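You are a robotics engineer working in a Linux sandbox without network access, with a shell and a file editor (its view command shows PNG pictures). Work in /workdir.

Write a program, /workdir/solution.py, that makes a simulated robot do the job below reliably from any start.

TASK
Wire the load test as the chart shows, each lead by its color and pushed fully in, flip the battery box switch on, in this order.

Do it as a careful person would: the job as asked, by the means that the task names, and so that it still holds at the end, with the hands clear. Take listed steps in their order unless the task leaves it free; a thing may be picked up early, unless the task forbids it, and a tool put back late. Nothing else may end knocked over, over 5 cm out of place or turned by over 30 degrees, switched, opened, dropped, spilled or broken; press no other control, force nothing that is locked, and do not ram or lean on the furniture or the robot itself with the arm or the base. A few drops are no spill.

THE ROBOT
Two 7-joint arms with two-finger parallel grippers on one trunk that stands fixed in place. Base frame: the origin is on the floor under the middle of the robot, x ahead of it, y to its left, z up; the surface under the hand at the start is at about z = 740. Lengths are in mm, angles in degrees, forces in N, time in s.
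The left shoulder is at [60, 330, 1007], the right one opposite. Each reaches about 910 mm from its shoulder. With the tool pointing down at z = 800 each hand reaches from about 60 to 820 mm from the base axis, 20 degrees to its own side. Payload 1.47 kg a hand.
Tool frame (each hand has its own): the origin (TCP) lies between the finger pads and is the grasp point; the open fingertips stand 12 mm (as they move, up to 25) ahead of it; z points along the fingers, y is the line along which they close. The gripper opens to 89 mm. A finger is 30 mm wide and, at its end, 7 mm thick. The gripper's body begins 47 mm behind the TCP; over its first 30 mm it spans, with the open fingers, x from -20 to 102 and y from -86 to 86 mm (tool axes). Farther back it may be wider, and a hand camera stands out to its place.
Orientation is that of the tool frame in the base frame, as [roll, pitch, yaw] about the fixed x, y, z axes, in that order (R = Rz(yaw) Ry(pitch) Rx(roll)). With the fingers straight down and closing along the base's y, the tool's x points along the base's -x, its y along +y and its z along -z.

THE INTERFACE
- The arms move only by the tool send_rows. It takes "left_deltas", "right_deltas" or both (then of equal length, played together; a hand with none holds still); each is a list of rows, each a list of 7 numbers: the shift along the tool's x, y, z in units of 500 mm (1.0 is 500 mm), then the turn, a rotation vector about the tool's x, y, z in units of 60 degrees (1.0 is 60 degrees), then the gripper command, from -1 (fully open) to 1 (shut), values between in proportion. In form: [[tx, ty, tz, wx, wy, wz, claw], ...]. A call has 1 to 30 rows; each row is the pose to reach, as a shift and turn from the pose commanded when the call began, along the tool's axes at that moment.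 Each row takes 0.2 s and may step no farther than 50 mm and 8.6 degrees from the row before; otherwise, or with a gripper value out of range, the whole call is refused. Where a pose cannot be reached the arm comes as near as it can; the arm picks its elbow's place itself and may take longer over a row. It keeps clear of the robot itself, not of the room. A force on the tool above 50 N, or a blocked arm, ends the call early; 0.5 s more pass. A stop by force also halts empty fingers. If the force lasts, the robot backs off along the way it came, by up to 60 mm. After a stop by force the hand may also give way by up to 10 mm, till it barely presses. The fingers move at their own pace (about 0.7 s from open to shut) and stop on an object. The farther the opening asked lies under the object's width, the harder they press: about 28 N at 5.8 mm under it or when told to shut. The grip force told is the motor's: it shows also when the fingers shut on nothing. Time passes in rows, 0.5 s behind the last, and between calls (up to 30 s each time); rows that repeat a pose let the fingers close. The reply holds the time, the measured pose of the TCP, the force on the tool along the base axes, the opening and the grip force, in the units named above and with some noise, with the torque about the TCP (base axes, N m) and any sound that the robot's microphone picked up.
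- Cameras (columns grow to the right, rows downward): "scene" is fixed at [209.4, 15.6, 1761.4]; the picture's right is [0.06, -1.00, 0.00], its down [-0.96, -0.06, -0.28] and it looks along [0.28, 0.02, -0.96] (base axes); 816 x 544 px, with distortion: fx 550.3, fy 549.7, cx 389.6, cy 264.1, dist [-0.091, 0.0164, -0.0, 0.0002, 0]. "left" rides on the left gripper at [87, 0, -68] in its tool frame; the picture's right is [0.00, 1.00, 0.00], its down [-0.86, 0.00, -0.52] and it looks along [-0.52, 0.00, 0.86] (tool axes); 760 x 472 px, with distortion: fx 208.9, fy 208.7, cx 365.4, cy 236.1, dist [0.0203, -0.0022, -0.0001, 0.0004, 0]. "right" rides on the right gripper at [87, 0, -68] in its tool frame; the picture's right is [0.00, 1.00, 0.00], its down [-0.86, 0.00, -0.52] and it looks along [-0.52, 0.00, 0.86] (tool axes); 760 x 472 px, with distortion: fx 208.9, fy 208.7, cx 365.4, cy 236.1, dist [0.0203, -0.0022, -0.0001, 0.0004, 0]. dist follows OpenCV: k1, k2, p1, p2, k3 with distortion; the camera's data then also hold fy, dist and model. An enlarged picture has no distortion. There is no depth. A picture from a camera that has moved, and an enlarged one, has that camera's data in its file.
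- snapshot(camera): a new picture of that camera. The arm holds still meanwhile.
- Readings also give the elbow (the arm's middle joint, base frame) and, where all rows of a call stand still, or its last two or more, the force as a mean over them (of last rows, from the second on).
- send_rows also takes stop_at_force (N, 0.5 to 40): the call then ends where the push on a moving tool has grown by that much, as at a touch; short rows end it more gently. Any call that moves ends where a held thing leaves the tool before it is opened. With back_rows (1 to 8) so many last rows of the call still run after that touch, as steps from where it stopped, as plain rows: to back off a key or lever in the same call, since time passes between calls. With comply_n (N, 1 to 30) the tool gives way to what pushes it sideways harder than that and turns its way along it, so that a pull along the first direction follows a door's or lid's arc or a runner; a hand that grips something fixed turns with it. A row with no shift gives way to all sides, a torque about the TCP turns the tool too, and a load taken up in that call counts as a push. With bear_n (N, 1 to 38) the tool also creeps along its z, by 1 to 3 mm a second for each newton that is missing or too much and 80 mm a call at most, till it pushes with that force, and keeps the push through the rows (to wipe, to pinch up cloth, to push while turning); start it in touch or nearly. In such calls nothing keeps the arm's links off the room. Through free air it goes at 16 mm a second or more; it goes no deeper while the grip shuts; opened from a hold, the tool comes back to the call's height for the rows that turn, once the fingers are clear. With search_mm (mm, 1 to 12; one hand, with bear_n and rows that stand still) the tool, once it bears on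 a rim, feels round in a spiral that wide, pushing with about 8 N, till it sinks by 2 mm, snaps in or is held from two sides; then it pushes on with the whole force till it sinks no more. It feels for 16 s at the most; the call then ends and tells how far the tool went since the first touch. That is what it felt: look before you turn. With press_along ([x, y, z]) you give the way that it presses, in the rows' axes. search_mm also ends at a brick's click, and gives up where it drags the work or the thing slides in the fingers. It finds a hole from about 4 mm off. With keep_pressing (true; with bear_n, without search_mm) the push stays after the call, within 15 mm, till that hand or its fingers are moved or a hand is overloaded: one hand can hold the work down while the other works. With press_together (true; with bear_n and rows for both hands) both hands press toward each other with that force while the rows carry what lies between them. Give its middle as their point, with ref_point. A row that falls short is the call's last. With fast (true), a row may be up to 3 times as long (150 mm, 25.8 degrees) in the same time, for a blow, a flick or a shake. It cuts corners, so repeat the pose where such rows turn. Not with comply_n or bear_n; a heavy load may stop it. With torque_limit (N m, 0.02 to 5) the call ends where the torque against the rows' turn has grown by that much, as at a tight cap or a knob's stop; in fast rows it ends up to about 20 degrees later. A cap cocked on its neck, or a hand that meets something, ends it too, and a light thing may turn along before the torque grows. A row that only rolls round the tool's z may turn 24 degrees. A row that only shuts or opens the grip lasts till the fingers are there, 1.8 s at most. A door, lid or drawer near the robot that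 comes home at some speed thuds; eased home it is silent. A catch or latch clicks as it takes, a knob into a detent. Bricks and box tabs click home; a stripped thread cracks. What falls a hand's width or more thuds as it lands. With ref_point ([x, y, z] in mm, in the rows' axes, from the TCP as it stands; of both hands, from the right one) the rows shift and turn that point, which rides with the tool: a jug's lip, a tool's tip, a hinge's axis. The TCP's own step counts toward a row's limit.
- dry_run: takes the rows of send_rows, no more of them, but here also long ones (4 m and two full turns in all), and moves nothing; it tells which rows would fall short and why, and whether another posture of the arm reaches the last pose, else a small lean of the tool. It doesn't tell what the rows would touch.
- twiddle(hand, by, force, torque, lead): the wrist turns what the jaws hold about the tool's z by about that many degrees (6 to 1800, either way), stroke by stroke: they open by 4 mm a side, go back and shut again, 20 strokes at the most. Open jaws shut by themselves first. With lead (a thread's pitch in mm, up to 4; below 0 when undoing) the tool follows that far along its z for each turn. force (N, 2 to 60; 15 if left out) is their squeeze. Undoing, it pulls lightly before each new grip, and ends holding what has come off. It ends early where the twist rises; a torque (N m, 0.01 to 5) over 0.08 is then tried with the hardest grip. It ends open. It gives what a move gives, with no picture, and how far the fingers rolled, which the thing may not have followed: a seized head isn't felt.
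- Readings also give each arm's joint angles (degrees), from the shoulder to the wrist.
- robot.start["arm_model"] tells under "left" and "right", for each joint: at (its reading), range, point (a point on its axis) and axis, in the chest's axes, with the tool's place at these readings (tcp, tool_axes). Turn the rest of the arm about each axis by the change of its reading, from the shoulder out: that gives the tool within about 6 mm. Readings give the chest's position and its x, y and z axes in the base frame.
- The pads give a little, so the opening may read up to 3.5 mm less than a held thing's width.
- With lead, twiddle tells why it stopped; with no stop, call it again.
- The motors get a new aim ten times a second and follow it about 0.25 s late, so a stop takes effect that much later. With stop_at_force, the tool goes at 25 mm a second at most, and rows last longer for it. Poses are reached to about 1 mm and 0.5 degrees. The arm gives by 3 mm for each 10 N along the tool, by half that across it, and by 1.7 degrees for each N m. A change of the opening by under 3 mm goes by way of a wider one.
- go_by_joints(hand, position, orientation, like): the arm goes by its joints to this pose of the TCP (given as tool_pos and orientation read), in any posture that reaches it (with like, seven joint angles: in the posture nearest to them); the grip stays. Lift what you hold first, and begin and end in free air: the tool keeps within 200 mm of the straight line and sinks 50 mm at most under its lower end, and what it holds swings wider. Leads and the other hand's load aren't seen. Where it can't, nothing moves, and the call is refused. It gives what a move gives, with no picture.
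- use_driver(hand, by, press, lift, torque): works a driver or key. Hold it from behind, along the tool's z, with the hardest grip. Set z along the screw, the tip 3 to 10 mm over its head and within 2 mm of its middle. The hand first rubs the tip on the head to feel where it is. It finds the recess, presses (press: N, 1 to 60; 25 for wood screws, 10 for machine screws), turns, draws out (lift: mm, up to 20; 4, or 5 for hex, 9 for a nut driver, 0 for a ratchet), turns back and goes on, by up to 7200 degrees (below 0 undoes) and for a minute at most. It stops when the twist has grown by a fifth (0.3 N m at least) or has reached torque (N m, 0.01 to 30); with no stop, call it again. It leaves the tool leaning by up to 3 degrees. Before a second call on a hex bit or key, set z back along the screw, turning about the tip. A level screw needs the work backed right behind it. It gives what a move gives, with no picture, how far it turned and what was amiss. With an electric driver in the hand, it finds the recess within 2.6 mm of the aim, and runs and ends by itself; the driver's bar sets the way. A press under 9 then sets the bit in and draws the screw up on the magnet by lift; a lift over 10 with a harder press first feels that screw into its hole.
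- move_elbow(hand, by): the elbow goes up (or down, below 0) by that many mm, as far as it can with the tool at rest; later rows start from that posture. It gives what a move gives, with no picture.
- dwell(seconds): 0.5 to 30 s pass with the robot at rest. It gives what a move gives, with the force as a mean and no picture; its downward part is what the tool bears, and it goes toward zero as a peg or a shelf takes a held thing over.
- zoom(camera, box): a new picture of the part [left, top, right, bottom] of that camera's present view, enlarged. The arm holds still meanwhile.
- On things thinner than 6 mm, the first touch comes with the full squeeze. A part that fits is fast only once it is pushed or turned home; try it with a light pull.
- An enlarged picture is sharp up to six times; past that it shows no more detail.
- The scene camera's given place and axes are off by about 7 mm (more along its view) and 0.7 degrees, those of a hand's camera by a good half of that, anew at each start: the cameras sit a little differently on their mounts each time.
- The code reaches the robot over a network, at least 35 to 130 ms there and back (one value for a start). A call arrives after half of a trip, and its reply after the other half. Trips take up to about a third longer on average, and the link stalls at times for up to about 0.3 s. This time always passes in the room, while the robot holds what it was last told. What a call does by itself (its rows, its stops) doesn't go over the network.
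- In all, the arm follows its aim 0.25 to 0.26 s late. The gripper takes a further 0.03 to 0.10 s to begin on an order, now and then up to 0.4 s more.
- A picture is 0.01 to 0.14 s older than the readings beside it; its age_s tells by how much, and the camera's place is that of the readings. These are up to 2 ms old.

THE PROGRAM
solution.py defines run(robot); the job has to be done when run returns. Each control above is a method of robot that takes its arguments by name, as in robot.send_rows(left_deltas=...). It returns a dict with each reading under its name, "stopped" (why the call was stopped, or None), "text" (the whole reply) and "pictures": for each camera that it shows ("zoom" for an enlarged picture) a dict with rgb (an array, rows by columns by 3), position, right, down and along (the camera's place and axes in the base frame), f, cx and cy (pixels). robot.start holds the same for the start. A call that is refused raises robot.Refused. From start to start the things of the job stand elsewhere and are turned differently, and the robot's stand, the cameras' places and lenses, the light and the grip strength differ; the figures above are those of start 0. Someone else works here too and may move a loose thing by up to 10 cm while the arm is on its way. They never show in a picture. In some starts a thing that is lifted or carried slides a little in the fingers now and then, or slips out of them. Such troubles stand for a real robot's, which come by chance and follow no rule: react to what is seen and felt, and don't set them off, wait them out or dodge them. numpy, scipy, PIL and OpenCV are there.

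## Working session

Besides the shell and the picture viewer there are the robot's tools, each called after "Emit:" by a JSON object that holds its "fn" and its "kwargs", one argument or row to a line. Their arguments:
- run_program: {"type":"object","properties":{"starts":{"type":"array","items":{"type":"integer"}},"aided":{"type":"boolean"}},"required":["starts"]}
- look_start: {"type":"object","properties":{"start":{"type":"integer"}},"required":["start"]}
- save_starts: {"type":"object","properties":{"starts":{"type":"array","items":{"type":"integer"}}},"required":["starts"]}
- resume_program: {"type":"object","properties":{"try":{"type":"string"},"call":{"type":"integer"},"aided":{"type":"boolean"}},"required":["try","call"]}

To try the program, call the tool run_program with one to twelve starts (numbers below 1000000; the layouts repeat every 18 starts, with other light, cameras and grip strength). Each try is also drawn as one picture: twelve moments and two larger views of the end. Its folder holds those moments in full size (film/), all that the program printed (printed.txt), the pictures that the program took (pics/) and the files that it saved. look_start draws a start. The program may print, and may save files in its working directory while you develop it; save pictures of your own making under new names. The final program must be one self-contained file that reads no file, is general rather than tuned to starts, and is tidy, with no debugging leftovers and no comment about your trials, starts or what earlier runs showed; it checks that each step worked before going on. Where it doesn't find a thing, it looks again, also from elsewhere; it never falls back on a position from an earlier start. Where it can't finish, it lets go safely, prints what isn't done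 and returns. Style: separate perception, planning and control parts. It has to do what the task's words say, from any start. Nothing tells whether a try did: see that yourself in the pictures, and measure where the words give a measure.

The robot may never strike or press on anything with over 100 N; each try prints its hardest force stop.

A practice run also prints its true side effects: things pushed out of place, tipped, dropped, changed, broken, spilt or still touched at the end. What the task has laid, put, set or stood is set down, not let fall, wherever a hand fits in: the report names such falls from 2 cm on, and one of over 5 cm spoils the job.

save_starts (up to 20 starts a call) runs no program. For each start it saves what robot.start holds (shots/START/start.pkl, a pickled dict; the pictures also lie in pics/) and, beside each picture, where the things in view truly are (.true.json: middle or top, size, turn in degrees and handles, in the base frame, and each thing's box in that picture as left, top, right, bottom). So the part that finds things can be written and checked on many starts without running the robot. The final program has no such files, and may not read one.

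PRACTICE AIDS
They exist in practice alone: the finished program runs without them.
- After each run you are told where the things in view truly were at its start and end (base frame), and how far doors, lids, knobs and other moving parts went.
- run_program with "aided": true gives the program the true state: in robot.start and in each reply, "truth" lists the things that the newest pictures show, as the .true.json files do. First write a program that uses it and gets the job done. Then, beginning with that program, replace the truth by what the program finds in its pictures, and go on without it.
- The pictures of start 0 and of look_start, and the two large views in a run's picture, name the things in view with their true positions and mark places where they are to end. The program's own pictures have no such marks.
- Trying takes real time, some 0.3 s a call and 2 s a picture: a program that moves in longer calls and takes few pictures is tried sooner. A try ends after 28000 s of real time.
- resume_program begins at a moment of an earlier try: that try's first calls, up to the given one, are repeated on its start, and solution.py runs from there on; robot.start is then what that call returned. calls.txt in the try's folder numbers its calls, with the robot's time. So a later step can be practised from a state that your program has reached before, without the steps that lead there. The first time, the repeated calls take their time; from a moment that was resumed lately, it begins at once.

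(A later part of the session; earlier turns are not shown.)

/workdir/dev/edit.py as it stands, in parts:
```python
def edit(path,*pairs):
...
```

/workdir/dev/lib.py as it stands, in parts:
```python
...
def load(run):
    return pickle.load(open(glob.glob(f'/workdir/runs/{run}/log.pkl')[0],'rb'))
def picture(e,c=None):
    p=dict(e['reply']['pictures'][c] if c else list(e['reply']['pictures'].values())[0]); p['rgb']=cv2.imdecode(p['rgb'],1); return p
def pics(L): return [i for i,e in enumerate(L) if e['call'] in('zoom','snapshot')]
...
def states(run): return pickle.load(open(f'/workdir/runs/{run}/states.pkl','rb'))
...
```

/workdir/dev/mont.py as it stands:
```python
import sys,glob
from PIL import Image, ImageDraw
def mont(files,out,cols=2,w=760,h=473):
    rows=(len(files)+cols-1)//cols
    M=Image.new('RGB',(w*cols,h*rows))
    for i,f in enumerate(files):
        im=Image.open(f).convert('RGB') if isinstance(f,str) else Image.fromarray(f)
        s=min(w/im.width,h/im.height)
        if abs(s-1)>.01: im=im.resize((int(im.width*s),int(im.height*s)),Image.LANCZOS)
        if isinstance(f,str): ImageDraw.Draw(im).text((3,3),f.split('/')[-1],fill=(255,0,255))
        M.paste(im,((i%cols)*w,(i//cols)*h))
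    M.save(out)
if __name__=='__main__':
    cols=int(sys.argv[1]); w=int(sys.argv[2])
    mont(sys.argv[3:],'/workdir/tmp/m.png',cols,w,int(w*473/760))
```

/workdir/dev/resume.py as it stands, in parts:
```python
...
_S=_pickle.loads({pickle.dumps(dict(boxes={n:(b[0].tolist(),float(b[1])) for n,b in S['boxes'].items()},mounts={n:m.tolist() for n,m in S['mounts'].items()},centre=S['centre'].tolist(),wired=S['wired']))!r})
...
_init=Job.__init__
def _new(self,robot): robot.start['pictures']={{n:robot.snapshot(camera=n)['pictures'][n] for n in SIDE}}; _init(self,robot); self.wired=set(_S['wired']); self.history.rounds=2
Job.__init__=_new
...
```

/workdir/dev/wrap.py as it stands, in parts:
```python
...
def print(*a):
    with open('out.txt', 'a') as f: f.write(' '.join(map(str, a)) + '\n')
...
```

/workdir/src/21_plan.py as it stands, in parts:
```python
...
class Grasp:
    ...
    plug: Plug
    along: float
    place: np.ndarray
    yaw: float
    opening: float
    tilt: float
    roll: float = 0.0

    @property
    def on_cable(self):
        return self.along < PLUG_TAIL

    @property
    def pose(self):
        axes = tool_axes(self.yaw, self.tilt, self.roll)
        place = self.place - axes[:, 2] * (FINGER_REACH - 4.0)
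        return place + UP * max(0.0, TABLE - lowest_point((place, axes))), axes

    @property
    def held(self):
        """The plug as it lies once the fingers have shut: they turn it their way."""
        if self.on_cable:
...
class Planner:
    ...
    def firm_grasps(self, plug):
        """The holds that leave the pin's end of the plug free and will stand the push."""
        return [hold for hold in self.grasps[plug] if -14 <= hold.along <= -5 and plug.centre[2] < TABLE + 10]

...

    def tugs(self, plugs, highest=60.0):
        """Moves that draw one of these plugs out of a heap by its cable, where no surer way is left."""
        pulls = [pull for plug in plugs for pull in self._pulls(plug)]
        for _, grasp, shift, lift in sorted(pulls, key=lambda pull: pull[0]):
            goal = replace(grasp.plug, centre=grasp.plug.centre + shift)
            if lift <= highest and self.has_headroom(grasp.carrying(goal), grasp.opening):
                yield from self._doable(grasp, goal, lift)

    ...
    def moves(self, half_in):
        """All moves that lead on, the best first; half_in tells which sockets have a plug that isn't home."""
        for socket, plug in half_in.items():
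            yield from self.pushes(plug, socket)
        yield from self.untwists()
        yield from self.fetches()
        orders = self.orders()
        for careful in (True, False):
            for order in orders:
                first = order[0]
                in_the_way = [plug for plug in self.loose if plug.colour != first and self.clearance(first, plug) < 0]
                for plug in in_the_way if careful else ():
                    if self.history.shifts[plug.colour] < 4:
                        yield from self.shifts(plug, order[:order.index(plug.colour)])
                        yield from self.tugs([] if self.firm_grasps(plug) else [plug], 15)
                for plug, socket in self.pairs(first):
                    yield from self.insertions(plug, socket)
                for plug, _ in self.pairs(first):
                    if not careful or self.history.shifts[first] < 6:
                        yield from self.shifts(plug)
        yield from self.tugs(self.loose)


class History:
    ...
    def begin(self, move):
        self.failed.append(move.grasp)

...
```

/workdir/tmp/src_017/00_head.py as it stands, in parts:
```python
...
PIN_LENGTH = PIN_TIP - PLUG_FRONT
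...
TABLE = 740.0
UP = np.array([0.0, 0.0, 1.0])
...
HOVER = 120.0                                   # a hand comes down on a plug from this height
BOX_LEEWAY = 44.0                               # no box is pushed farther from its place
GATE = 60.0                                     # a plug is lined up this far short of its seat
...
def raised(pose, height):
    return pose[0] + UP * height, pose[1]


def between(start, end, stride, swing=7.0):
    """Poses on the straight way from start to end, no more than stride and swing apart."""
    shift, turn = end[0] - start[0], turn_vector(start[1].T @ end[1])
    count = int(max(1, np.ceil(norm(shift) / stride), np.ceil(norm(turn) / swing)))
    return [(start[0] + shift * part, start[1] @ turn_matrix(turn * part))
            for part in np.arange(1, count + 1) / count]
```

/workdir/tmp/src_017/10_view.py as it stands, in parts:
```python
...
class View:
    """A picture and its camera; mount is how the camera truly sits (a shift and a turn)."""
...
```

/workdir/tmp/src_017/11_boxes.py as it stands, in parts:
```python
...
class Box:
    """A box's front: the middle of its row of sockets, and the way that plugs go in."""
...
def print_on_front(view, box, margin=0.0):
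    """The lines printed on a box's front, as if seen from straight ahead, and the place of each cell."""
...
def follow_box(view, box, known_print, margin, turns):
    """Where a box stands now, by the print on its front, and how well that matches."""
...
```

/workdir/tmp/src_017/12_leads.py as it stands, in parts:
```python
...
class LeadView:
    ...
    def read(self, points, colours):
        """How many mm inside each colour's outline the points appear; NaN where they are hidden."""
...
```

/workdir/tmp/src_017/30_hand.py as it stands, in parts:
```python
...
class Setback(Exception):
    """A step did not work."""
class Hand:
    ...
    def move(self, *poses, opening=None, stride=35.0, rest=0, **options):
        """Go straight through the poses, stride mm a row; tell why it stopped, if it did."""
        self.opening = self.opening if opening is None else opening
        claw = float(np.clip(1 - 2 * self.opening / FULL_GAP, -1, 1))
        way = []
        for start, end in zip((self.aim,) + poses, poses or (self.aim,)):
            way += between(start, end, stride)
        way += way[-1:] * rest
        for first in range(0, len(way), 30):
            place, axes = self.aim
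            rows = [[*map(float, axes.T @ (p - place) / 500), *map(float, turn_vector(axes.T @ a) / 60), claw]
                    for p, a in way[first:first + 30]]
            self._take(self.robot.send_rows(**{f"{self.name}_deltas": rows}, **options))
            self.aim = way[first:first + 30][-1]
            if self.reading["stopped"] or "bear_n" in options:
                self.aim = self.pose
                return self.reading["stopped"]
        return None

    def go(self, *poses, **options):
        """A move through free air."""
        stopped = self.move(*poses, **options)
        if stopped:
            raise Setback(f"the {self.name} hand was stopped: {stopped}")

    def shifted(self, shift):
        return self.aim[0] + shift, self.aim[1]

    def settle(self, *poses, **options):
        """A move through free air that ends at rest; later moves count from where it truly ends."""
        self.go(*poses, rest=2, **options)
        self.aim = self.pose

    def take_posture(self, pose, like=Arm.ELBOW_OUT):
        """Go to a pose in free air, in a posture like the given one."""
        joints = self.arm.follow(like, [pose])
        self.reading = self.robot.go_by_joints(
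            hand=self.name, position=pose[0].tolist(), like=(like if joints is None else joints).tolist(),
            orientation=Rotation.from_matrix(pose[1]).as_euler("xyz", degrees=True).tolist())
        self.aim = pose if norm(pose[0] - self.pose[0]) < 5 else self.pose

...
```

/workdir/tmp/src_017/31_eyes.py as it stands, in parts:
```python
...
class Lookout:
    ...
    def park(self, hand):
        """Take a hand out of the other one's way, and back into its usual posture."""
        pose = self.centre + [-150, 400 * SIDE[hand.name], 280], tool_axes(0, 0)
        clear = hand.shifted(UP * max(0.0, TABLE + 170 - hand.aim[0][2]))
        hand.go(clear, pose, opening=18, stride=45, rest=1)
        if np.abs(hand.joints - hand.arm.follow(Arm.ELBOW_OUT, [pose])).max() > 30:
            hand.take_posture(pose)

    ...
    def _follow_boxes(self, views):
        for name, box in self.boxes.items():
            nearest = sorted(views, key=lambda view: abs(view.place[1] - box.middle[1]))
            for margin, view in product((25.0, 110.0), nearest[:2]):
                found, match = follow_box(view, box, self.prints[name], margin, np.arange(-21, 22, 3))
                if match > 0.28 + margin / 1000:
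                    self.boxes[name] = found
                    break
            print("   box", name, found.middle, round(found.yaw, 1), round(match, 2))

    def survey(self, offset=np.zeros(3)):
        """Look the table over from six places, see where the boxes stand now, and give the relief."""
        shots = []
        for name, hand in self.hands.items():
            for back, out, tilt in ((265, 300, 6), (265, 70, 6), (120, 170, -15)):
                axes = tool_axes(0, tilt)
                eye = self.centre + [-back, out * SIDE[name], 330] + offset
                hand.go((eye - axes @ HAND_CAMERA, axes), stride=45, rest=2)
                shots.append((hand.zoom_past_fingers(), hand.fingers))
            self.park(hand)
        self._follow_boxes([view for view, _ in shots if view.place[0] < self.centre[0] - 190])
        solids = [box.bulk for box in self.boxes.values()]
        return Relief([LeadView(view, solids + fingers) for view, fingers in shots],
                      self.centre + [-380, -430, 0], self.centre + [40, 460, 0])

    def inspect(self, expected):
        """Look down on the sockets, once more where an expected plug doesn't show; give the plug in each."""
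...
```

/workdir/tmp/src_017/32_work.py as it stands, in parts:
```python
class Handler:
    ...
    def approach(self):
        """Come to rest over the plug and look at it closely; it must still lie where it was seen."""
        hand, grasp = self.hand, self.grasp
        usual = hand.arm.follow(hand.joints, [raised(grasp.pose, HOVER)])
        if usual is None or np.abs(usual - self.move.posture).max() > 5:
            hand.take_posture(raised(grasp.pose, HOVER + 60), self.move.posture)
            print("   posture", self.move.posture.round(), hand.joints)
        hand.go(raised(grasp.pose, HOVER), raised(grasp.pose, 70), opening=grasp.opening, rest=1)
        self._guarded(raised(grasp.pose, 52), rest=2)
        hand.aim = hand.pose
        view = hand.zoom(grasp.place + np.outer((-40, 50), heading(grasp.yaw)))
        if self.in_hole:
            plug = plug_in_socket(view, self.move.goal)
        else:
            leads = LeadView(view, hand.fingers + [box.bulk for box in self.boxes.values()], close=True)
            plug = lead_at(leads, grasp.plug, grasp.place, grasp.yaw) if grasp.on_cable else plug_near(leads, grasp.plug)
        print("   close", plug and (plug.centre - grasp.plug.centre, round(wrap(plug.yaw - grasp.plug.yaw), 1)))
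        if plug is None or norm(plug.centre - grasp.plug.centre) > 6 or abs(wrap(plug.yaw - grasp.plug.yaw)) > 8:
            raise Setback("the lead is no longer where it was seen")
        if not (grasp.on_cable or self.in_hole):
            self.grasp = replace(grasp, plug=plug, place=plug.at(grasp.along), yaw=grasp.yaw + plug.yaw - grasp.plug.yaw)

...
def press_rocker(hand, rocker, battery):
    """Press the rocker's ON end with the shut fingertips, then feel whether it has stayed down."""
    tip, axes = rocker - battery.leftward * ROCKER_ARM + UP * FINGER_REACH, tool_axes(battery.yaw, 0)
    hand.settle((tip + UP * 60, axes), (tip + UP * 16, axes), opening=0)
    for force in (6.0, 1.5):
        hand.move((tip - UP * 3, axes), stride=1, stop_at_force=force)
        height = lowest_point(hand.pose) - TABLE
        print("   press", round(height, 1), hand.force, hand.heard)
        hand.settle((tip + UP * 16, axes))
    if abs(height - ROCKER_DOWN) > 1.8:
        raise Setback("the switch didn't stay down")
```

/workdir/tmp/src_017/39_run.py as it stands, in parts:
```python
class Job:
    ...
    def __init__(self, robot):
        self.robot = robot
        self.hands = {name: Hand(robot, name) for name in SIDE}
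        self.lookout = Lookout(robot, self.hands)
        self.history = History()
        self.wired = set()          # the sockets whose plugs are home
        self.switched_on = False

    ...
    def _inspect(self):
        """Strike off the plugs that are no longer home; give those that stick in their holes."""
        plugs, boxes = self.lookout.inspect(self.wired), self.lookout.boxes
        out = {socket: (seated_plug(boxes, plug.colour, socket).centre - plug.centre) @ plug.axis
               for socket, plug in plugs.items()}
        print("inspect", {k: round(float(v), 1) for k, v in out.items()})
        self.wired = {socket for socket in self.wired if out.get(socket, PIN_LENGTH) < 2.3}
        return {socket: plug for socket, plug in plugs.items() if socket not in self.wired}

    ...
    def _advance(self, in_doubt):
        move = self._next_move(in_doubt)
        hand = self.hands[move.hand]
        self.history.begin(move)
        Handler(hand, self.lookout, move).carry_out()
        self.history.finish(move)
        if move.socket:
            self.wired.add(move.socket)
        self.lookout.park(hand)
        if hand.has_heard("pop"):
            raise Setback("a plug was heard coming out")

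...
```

View /workdir/runs/019_start110/film.png

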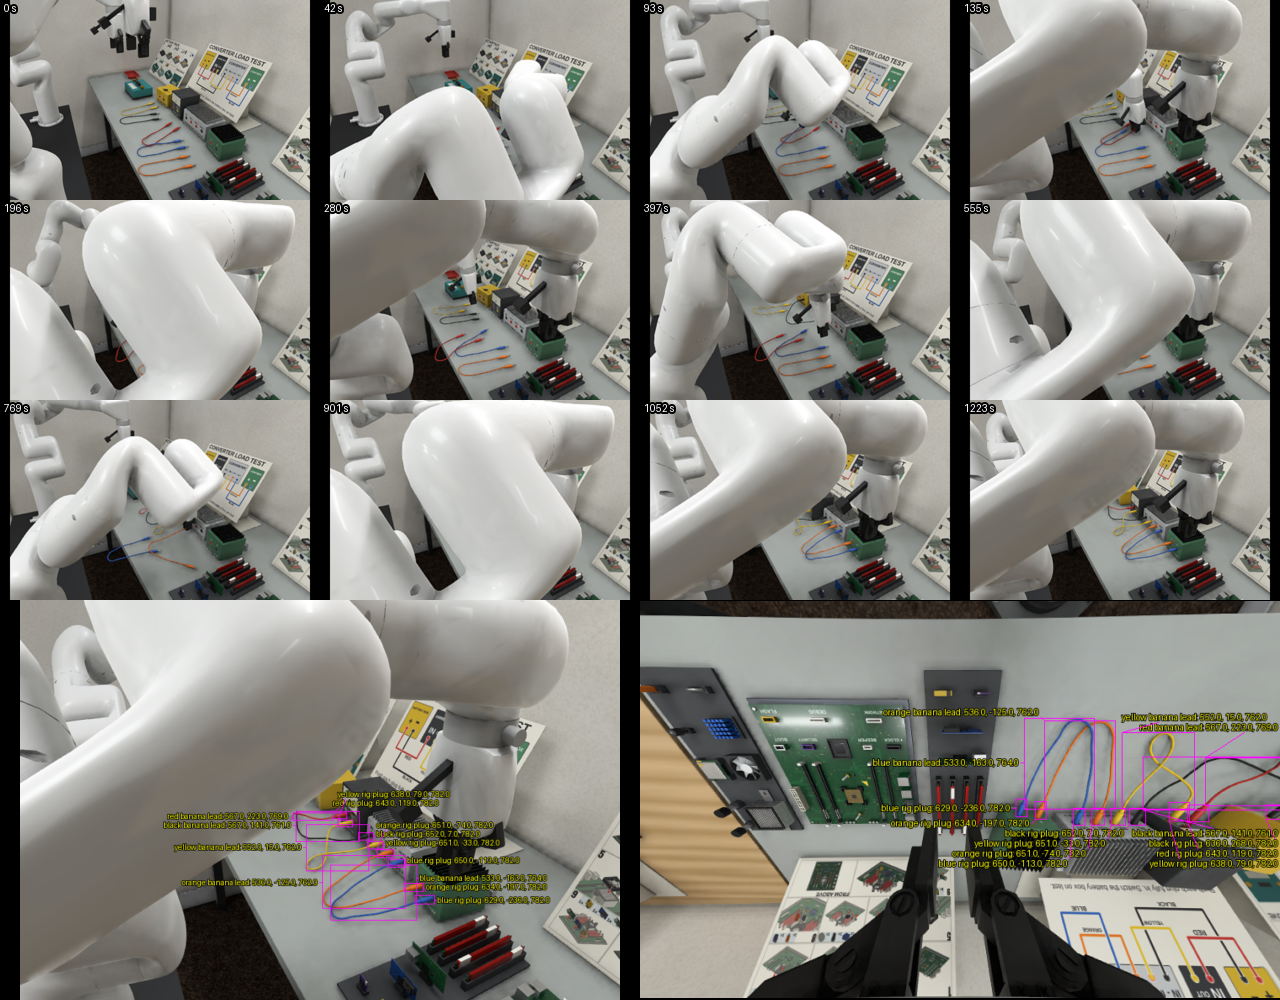

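```bash
cd /workdir && sed -n '/^def print_on_front/,/^def find_switch/p' src/11_boxes.py | head -60; cat > tmp/t.py <<'E'
exec(open('/workdir/dev/lib.py').read())
run='019_start110'; L=load(run); SS=states(run); S=SS[15]; S0=SS[0]
I=[i for i in pics(L) if 525<i<539]; print(I)
views=[View(picture(L[i]),S['mounts'][L[i]['kw']['camera']]) for i in I]
first=[i for i in pics(L) if i<20]; print(first)
pr=print_on_front(View(picture(L[first[2]]),S['mounts']['left']),Box('ammeter',*S0['boxes']['ammeter']))[0]
box=Box('ammeter',*S['boxes']['ammeter'])
for v in views[:2]+views[4:5]:
    for m in (25.,110.):
        f,q=follow_box(v,box,pr,m,np.arange(-21,22,3)); g,r=follow_box(v,f,pr,25.,np.arange(-21,22,3)); print(v.place.round(),m,f.middle,round(f.yaw,1),round(q,2),'|',g.middle,round(g.yaw,1),round(r,2))
E
python tmp/t.py
```

```text
def print_on_front(view, box, margin=0.0):
    """The lines printed on a box's front, as if seen from straight ahead, and the place of each cell."""
    half = BOX_WIDTH[box.name] / 2 - 9 + margin
    points = lattice(box.middle, box.leftward, np.arange(-half, half, 0.5), UP, np.arange(-32 - margin, 26 + margin, 0.5))
    light = np.log(view.sample(points) + 20)
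    lines = cv2.GaussianBlur(light, (0, 0), 1.6) - cv2.GaussianBlur(light, (0, 0), 5.0)
    return lines / np.sqrt(cv2.GaussianBlur(lines ** 2, (0, 0), 8.0).mean(axis=-1, keepdims=True) + 0.002), points


def follow_box(view, box, known_print, margin, turns):
    """Where a box stands now, by the print on its front, and how well that matches."""
    def best_at(yaw):
        turned = Box(box.name, box.middle, yaw)
        match = cv2.matchTemplate(print_on_front(view, turned, margin)[0], known_print, cv2.TM_CCORR_NORMED)
        row, column = np.unravel_index(match.argmax(), match.shape)
        seen = box.middle + (peak_of(match[row]) / 2 - margin) * turned.leftward \
            + (peak_of(match[:, column]) / 2 - margin) * UP
        return Box(box.name, view.slide(seen, box.middle), yaw), float(match.max())

    for turns, next_margin in ((turns, 6.0), (np.arange(-4, 5, 2), 3.0)):
        box, _ = max((best_at(box.yaw + turn) for turn in turns), key=lambda fit: fit[1])
        margin = next_margin
    matches = np.array([best_at(box.yaw + turn)[1] for turn in range(-2, 3)])
    return best_at(box.yaw + peak_of(matches) - 2)


def find_socket(view, point, leftward, margin=6.0):
    """The hole near a point, by the ring printed round it, in the plane of the front; or None."""
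    cell = 0.15
    rings, radius = socket_pattern(cell)
    steps = np.arange(-margin - 9, margin + 9, cell)
    blue = view.sample(lattice(point, leftward, steps, UP, steps))[..., 2]
    match = cv2.matchTemplate(blue, rings, cv2.TM_CCOEFF_NORMED, mask=np.float32(radius < 4.6))
    match = np.nan_to_num(match, posinf=0, neginf=0)
    row, column = np.array(np.unravel_index(match.argmax(), match.shape)) + len(rings) // 2
    return point + steps[column] * leftward + steps[row] * UP if match.max() > 0.45 else None


def find_switch(view, battery):
[527, 529, 531, 534, 536, 538]
[4, 7, 9, 11, 13, 15, 17]
[ 392.  318. 1067.] 25.0 [631.25 110.   782.  ] -16.8 0.5 | [631.   110.12 782.  ] -13.8 0.63
[ 392.  318. 1067.] 110.0 [631.26 110.01 782.  ] -16.8 0.5 | [631.   110.12 782.  ] -13.8 0.63
[ 391.   88. 1068.] 25.0 [687.81 118.9  782.  ] -13.9 0.12 | [666.82 115.17 782.  ] -14.3 0.11
[ 391.   88. 1068.] 110.0 [687.81 118.9  782.  ] -13.9 0.12 | [666.81 115.18 782.  ] -14.3 0.11
[ 394.  -56. 1062.] 25.0 [662.1  109.95 782.  ] -5.5 0.12 | [681.67 131.75 782.  ] -13.9 0.15
[ 394.  -56. 1062.] 110.0 [629.42 112.46 782.  ] -13.8 0.63 | [629.44 112.49 782.  ] -13.9 0.63
```

```bash
cd /workdir && cat > tmp/e.py <<'E'
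exec(open('dev/edit.py').read())
edit('src/00_head.py',
('BOX_LEEWAY = 44.0 ','SWING_HEIGHT = 240.0                            # no lower than this does an arm change its posture\nBOX_LEEWAY = 44.0 '))
edit('src/21_plan.py',
('''                        yield from self.tugs([] if self.firm_grasps(plug) else [plug], 15)
''',''),
('''    def tugs(self, plugs, highest=60.0):
        """Moves that draw one of these plugs out of a heap by its cable, where no surer way is left."""
        pulls = [pull for plug in plugs for pull''','''    def tugs(self):
        """Moves that draw a plug out of a heap by its cable, where no surer way is left."""
        pulls = [pull for plug in self.loose for pull'''),
('if lift <= highest and','if lift <= 60 and'),
('self.tugs(self.loose)','self.tugs()'))
edit('src/11_boxes.py',
('def follow_box(view, box, known_print, margin, turns):','def follow_box(view, box, known_print, margin):'),
('((turns, 6.0), (np.arange(-4, 5, 2), 3.0))','((range(-21, 22, 3), 6.0), (range(-8, 9, 2), 3.0))'))
edit('src/30_hand.py',
('''            if self.reading["stopped"] or "bear_n" in options:
                self.aim = self.pose
                return self.reading["stopped"]
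        return None

    def go(self, *poses, **options):
        """A move through free air."""
        stopped = self.move(*poses, **options)
        if stopped:
            raise Setback(f"the {self.name} hand was stopped: {stopped}")
''','''            if self.reading["stopped"] or self.fell_short or "bear_n" in options:
                self.aim = self.pose
                return self.reading["stopped"]
        return None

    def reach(self, *poses, **options):
        """A move through free air, as far as the arm can follow it."""
        stopped = self.move(*poses, **options)
        if stopped:
            raise Setback(f"the {self.name} hand was stopped: {stopped}")

    def go(self, *poses, **options):
        """A move through free air that has to arrive."""
        self.reach(*poses, **options)
        if self.fell_short:
            raise Setback(f"the {self.name} hand can't reach that far")

    def rise(self, height):
        """Go up to this height over the table, and back a little as well where the arm is far out."""
        for back in (0.6, 2.0):
            missing = TABLE + height - self.aim[0][2]
            if missing > 3:
                self.reach(self.shifted(np.array([np.clip(450 - self.aim[0][0], -back * missing, 0), 0, missing])))
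'''),
('''    @property
    def fingers(self):''','''    @property
    def fell_short(self):
        return "out of reach" in self.reading["text"]

    @property
    def fingers(self):'''),
('''        self.go(*poses, rest=2, **options)
        self.aim = self.pose
''','''        self.reach(*poses, rest=2, **options)
        self.aim = self.pose
'''),
('''        """Go to a pose in free air, in a posture like the given one."""
''','''        """Go to a pose high over the table, in a posture like the given one."""
        self.rise(SWING_HEIGHT)
'''))
edit('src/31_eyes.py',
('''        clear = hand.shifted(UP * max(0.0, TABLE + 170 - hand.aim[0][2]))
        hand.go(clear, pose, opening=18, stride=45, rest=1)
        if np.abs(''','''        hand.rise(170)
        hand.reach(pose, opening=18, stride=45, rest=1)
        if hand.fell_short or np.abs('''),
('hand.go((eye - axes','hand.reach((eye - axes'),
(('            for margin, view in product((25.0, 110.0)','                    self.boxes[name] = found\n'),'''            searches = [(0.0, 25.0)] + [(nearer, 110.0) for nearer in (0.0, 30.0, -30.0, 60.0, 90.0)]
            for (nearer, margin), view in product(searches, nearest[:3]):
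                guess = Box(name, box.middle - nearer * box.inward, box.yaw)
                found, match = follow_box(view, guess, self.prints[name], margin)
                if match > 0.28 + margin / 1000:
'''))
edit('src/32_work.py',
('raised(grasp.pose, HOVER + 60)','raised(grasp.pose, TABLE + SWING_HEIGHT - grasp.pose[0][2])'),
('''    hand.settle((tip + UP * 60, axes), (tip + UP * 16, axes), opening=0)
''','''    hand.go((tip + UP * 60, axes), opening=0)
    hand.settle((tip + UP * 16, axes))
'''))
edit('src/39_run.py',
('''        self.wired = set()          # the sockets whose plugs are home
''','''        self.snapped = set()        # the sockets whose plugs went home and haven't been seen to stand out since
        self.wired = set()          # those of them whose plugs the last look didn't miss
'''),
('''        self.wired = {socket for socket in self.wired if out.get(socket, PIN_LENGTH) < 2.3}
''','''        self.snapped -= {socket for socket in out if out[socket] > 2.3}
        self.wired = self.snapped & set(plugs)
'''),
('self.lookout.inspect(self.wired)','self.lookout.inspect(self.snapped)'),
('''        self.history.begin(move)
''','''        self.history.begin(move)
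        self.snapped.discard(move.socket)
'''),
('''            self.wired.add(move.socket)
''','''            self.snapped.add(move.socket)
            self.wired.add(move.socket)
'''))
edit('dev/resume.py',("self.wired=set(_S['wired']);","self.wired=set(_S['wired']); self.snapped=set(self.wired);"))
E
python tmp/e.py; sed -n '/def _follow_boxes/,/def survey/p' src/31_eyes.py; cat > tmp/t2.py <<'E'
exec(open('/workdir/tmp/t.py').read().split('for v in views')[0])
for v in views[:2]+views[4:5]:
    for nearer,m in ((0,25.),(0,110.),(30,110.)):
        t=time.time(); f,q=follow_box(v,Box(box.name,box.middle-nearer*box.inward,box.yaw),pr,m); print(v.place.round(),nearer,m,f.middle,round(f.yaw,1),round(q,2),round(time.time()-t,1))
E
python tmp/t2.py
```

```text
    def _follow_boxes(self, views):
        for name, box in self.boxes.items():
            nearest = sorted(views, key=lambda view: abs(view.place[1] - box.middle[1]))
            searches = [(0.0, 25.0)] + [(nearer, 110.0) for nearer in (0.0, 30.0, -30.0, 60.0, 90.0)]
            for (nearer, margin), view in product(searches, nearest[:3]):
                guess = Box(name, box.middle - nearer * box.inward, box.yaw)
                found, match = follow_box(view, guess, self.prints[name], margin)
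                if match > 0.28 + margin / 1000:
                    self.boxes[name] = found
                    break
            print("   box", name, found.middle, round(found.yaw, 1), round(match, 2))

    def survey(self, offset=np.zeros(3)):
[527, 529, 531, 534, 536, 538]
[4, 7, 9, 11, 13, 15, 17]
[ 392.  318. 1067.] 0 25.0 [631.01 110.12 782.  ] -13.8 0.63 0.3
[ 392.  318. 1067.] 0 110.0 [631.   110.12 782.  ] -13.8 0.63 1.1
[ 392.  318. 1067.] 30 110.0 [631.   110.12 782.  ] -13.8 0.63 1.1
[ 391.   88. 1068.] 0 25.0 [687.81 118.9  782.  ] -13.9 0.12 0.2
[ 391.   88. 1068.] 0 110.0 [687.81 118.9  782.  ] -13.9 0.12 1.0
[ 391.   88. 1068.] 30 110.0 [629.95 110.08 782.  ] -13.7 0.63 1.0
[ 394.  -56. 1062.] 0 25.0 [662.1  109.95 782.  ] -5.5 0.12 0.2
[ 394.  -56. 1062.] 0 110.0 [629.44 112.49 782.  ] -13.9 0.63 0.9
[ 394.  -56. 1062.] 30 110.0 [629.44 112.49 782.  ] -13.9 0.63 1.0
```

```bash
cd /workdir && cat > tmp/e.py <<'E'
exec(open('dev/edit.py').read())
edit('src/00_head.py',
('def between(','''def aloft(pose, height, back=0.6):
    """The pose, taken up to this height over the table, and back a little where it is far out."""
    missing = max(0.0, TABLE + height - pose[0][2])
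    return pose[0] + [np.clip(450 - pose[0][0], -back * missing, 0), 0, missing], pose[1]


def between('''))
edit('src/30_hand.py',
(('    def rise(self','    def shifted('),'''    def rise(self, height):
        """Go up to this height over the table; more toward the trunk if the arm is too short for that."""
        for back in (0.6, 2.0):
            if self.aim[0][2] < TABLE + height - 3:
                self.reach(aloft(self.aim, height, back))

'''))
edit('src/32_work.py',('raised(grasp.pose, TABLE + SWING_HEIGHT - grasp.pose[0][2])','aloft(grasp.pose, SWING_HEIGHT)'))
E
python tmp/e.py; python dev/check.py | tail -30; cat src/*.py dev/wrap.py > solution.py; python dev/replan.py 019_start109 2
```

```text
undefined {'trouble', 'note'}
used once ['run']
attrs {'lstsq', 'append', 'mean', 'discard', 'items', 'as_rotvec', 'remove', 'split', 'setdefault', 'startswith', 'as_euler', 'clip', 'add', 'fun', 'fromkeys', 'T', 'ravel', 'tolist', 'solve', 'argmax', 'Refused', 'go_by_joints', 'get', 'reshape', 'astype', 'send_rows', 'outer', 'as_matrix', 'update', 'sort'}
long lines [334, 605, 812, 851, 934, 957, 998, 1026, 1075, 1086, 1097, 1205, 1284, 1467, 1472, 1490, 1515, 1664, 1718] 1725
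2 [('yel', {'bla': 19})] [47, 47, 47, 47, 47, 26, 47, 47, 47] [('black', 'red', 'yellow', 'orange', 'blue')] ('right', 'black', ('converter', 'IN-'), [530.0, -38.0], -8.0, 18.0, [112.0, -63.0, 36.0], 42.0, 0.0) 4.7+0.1
```

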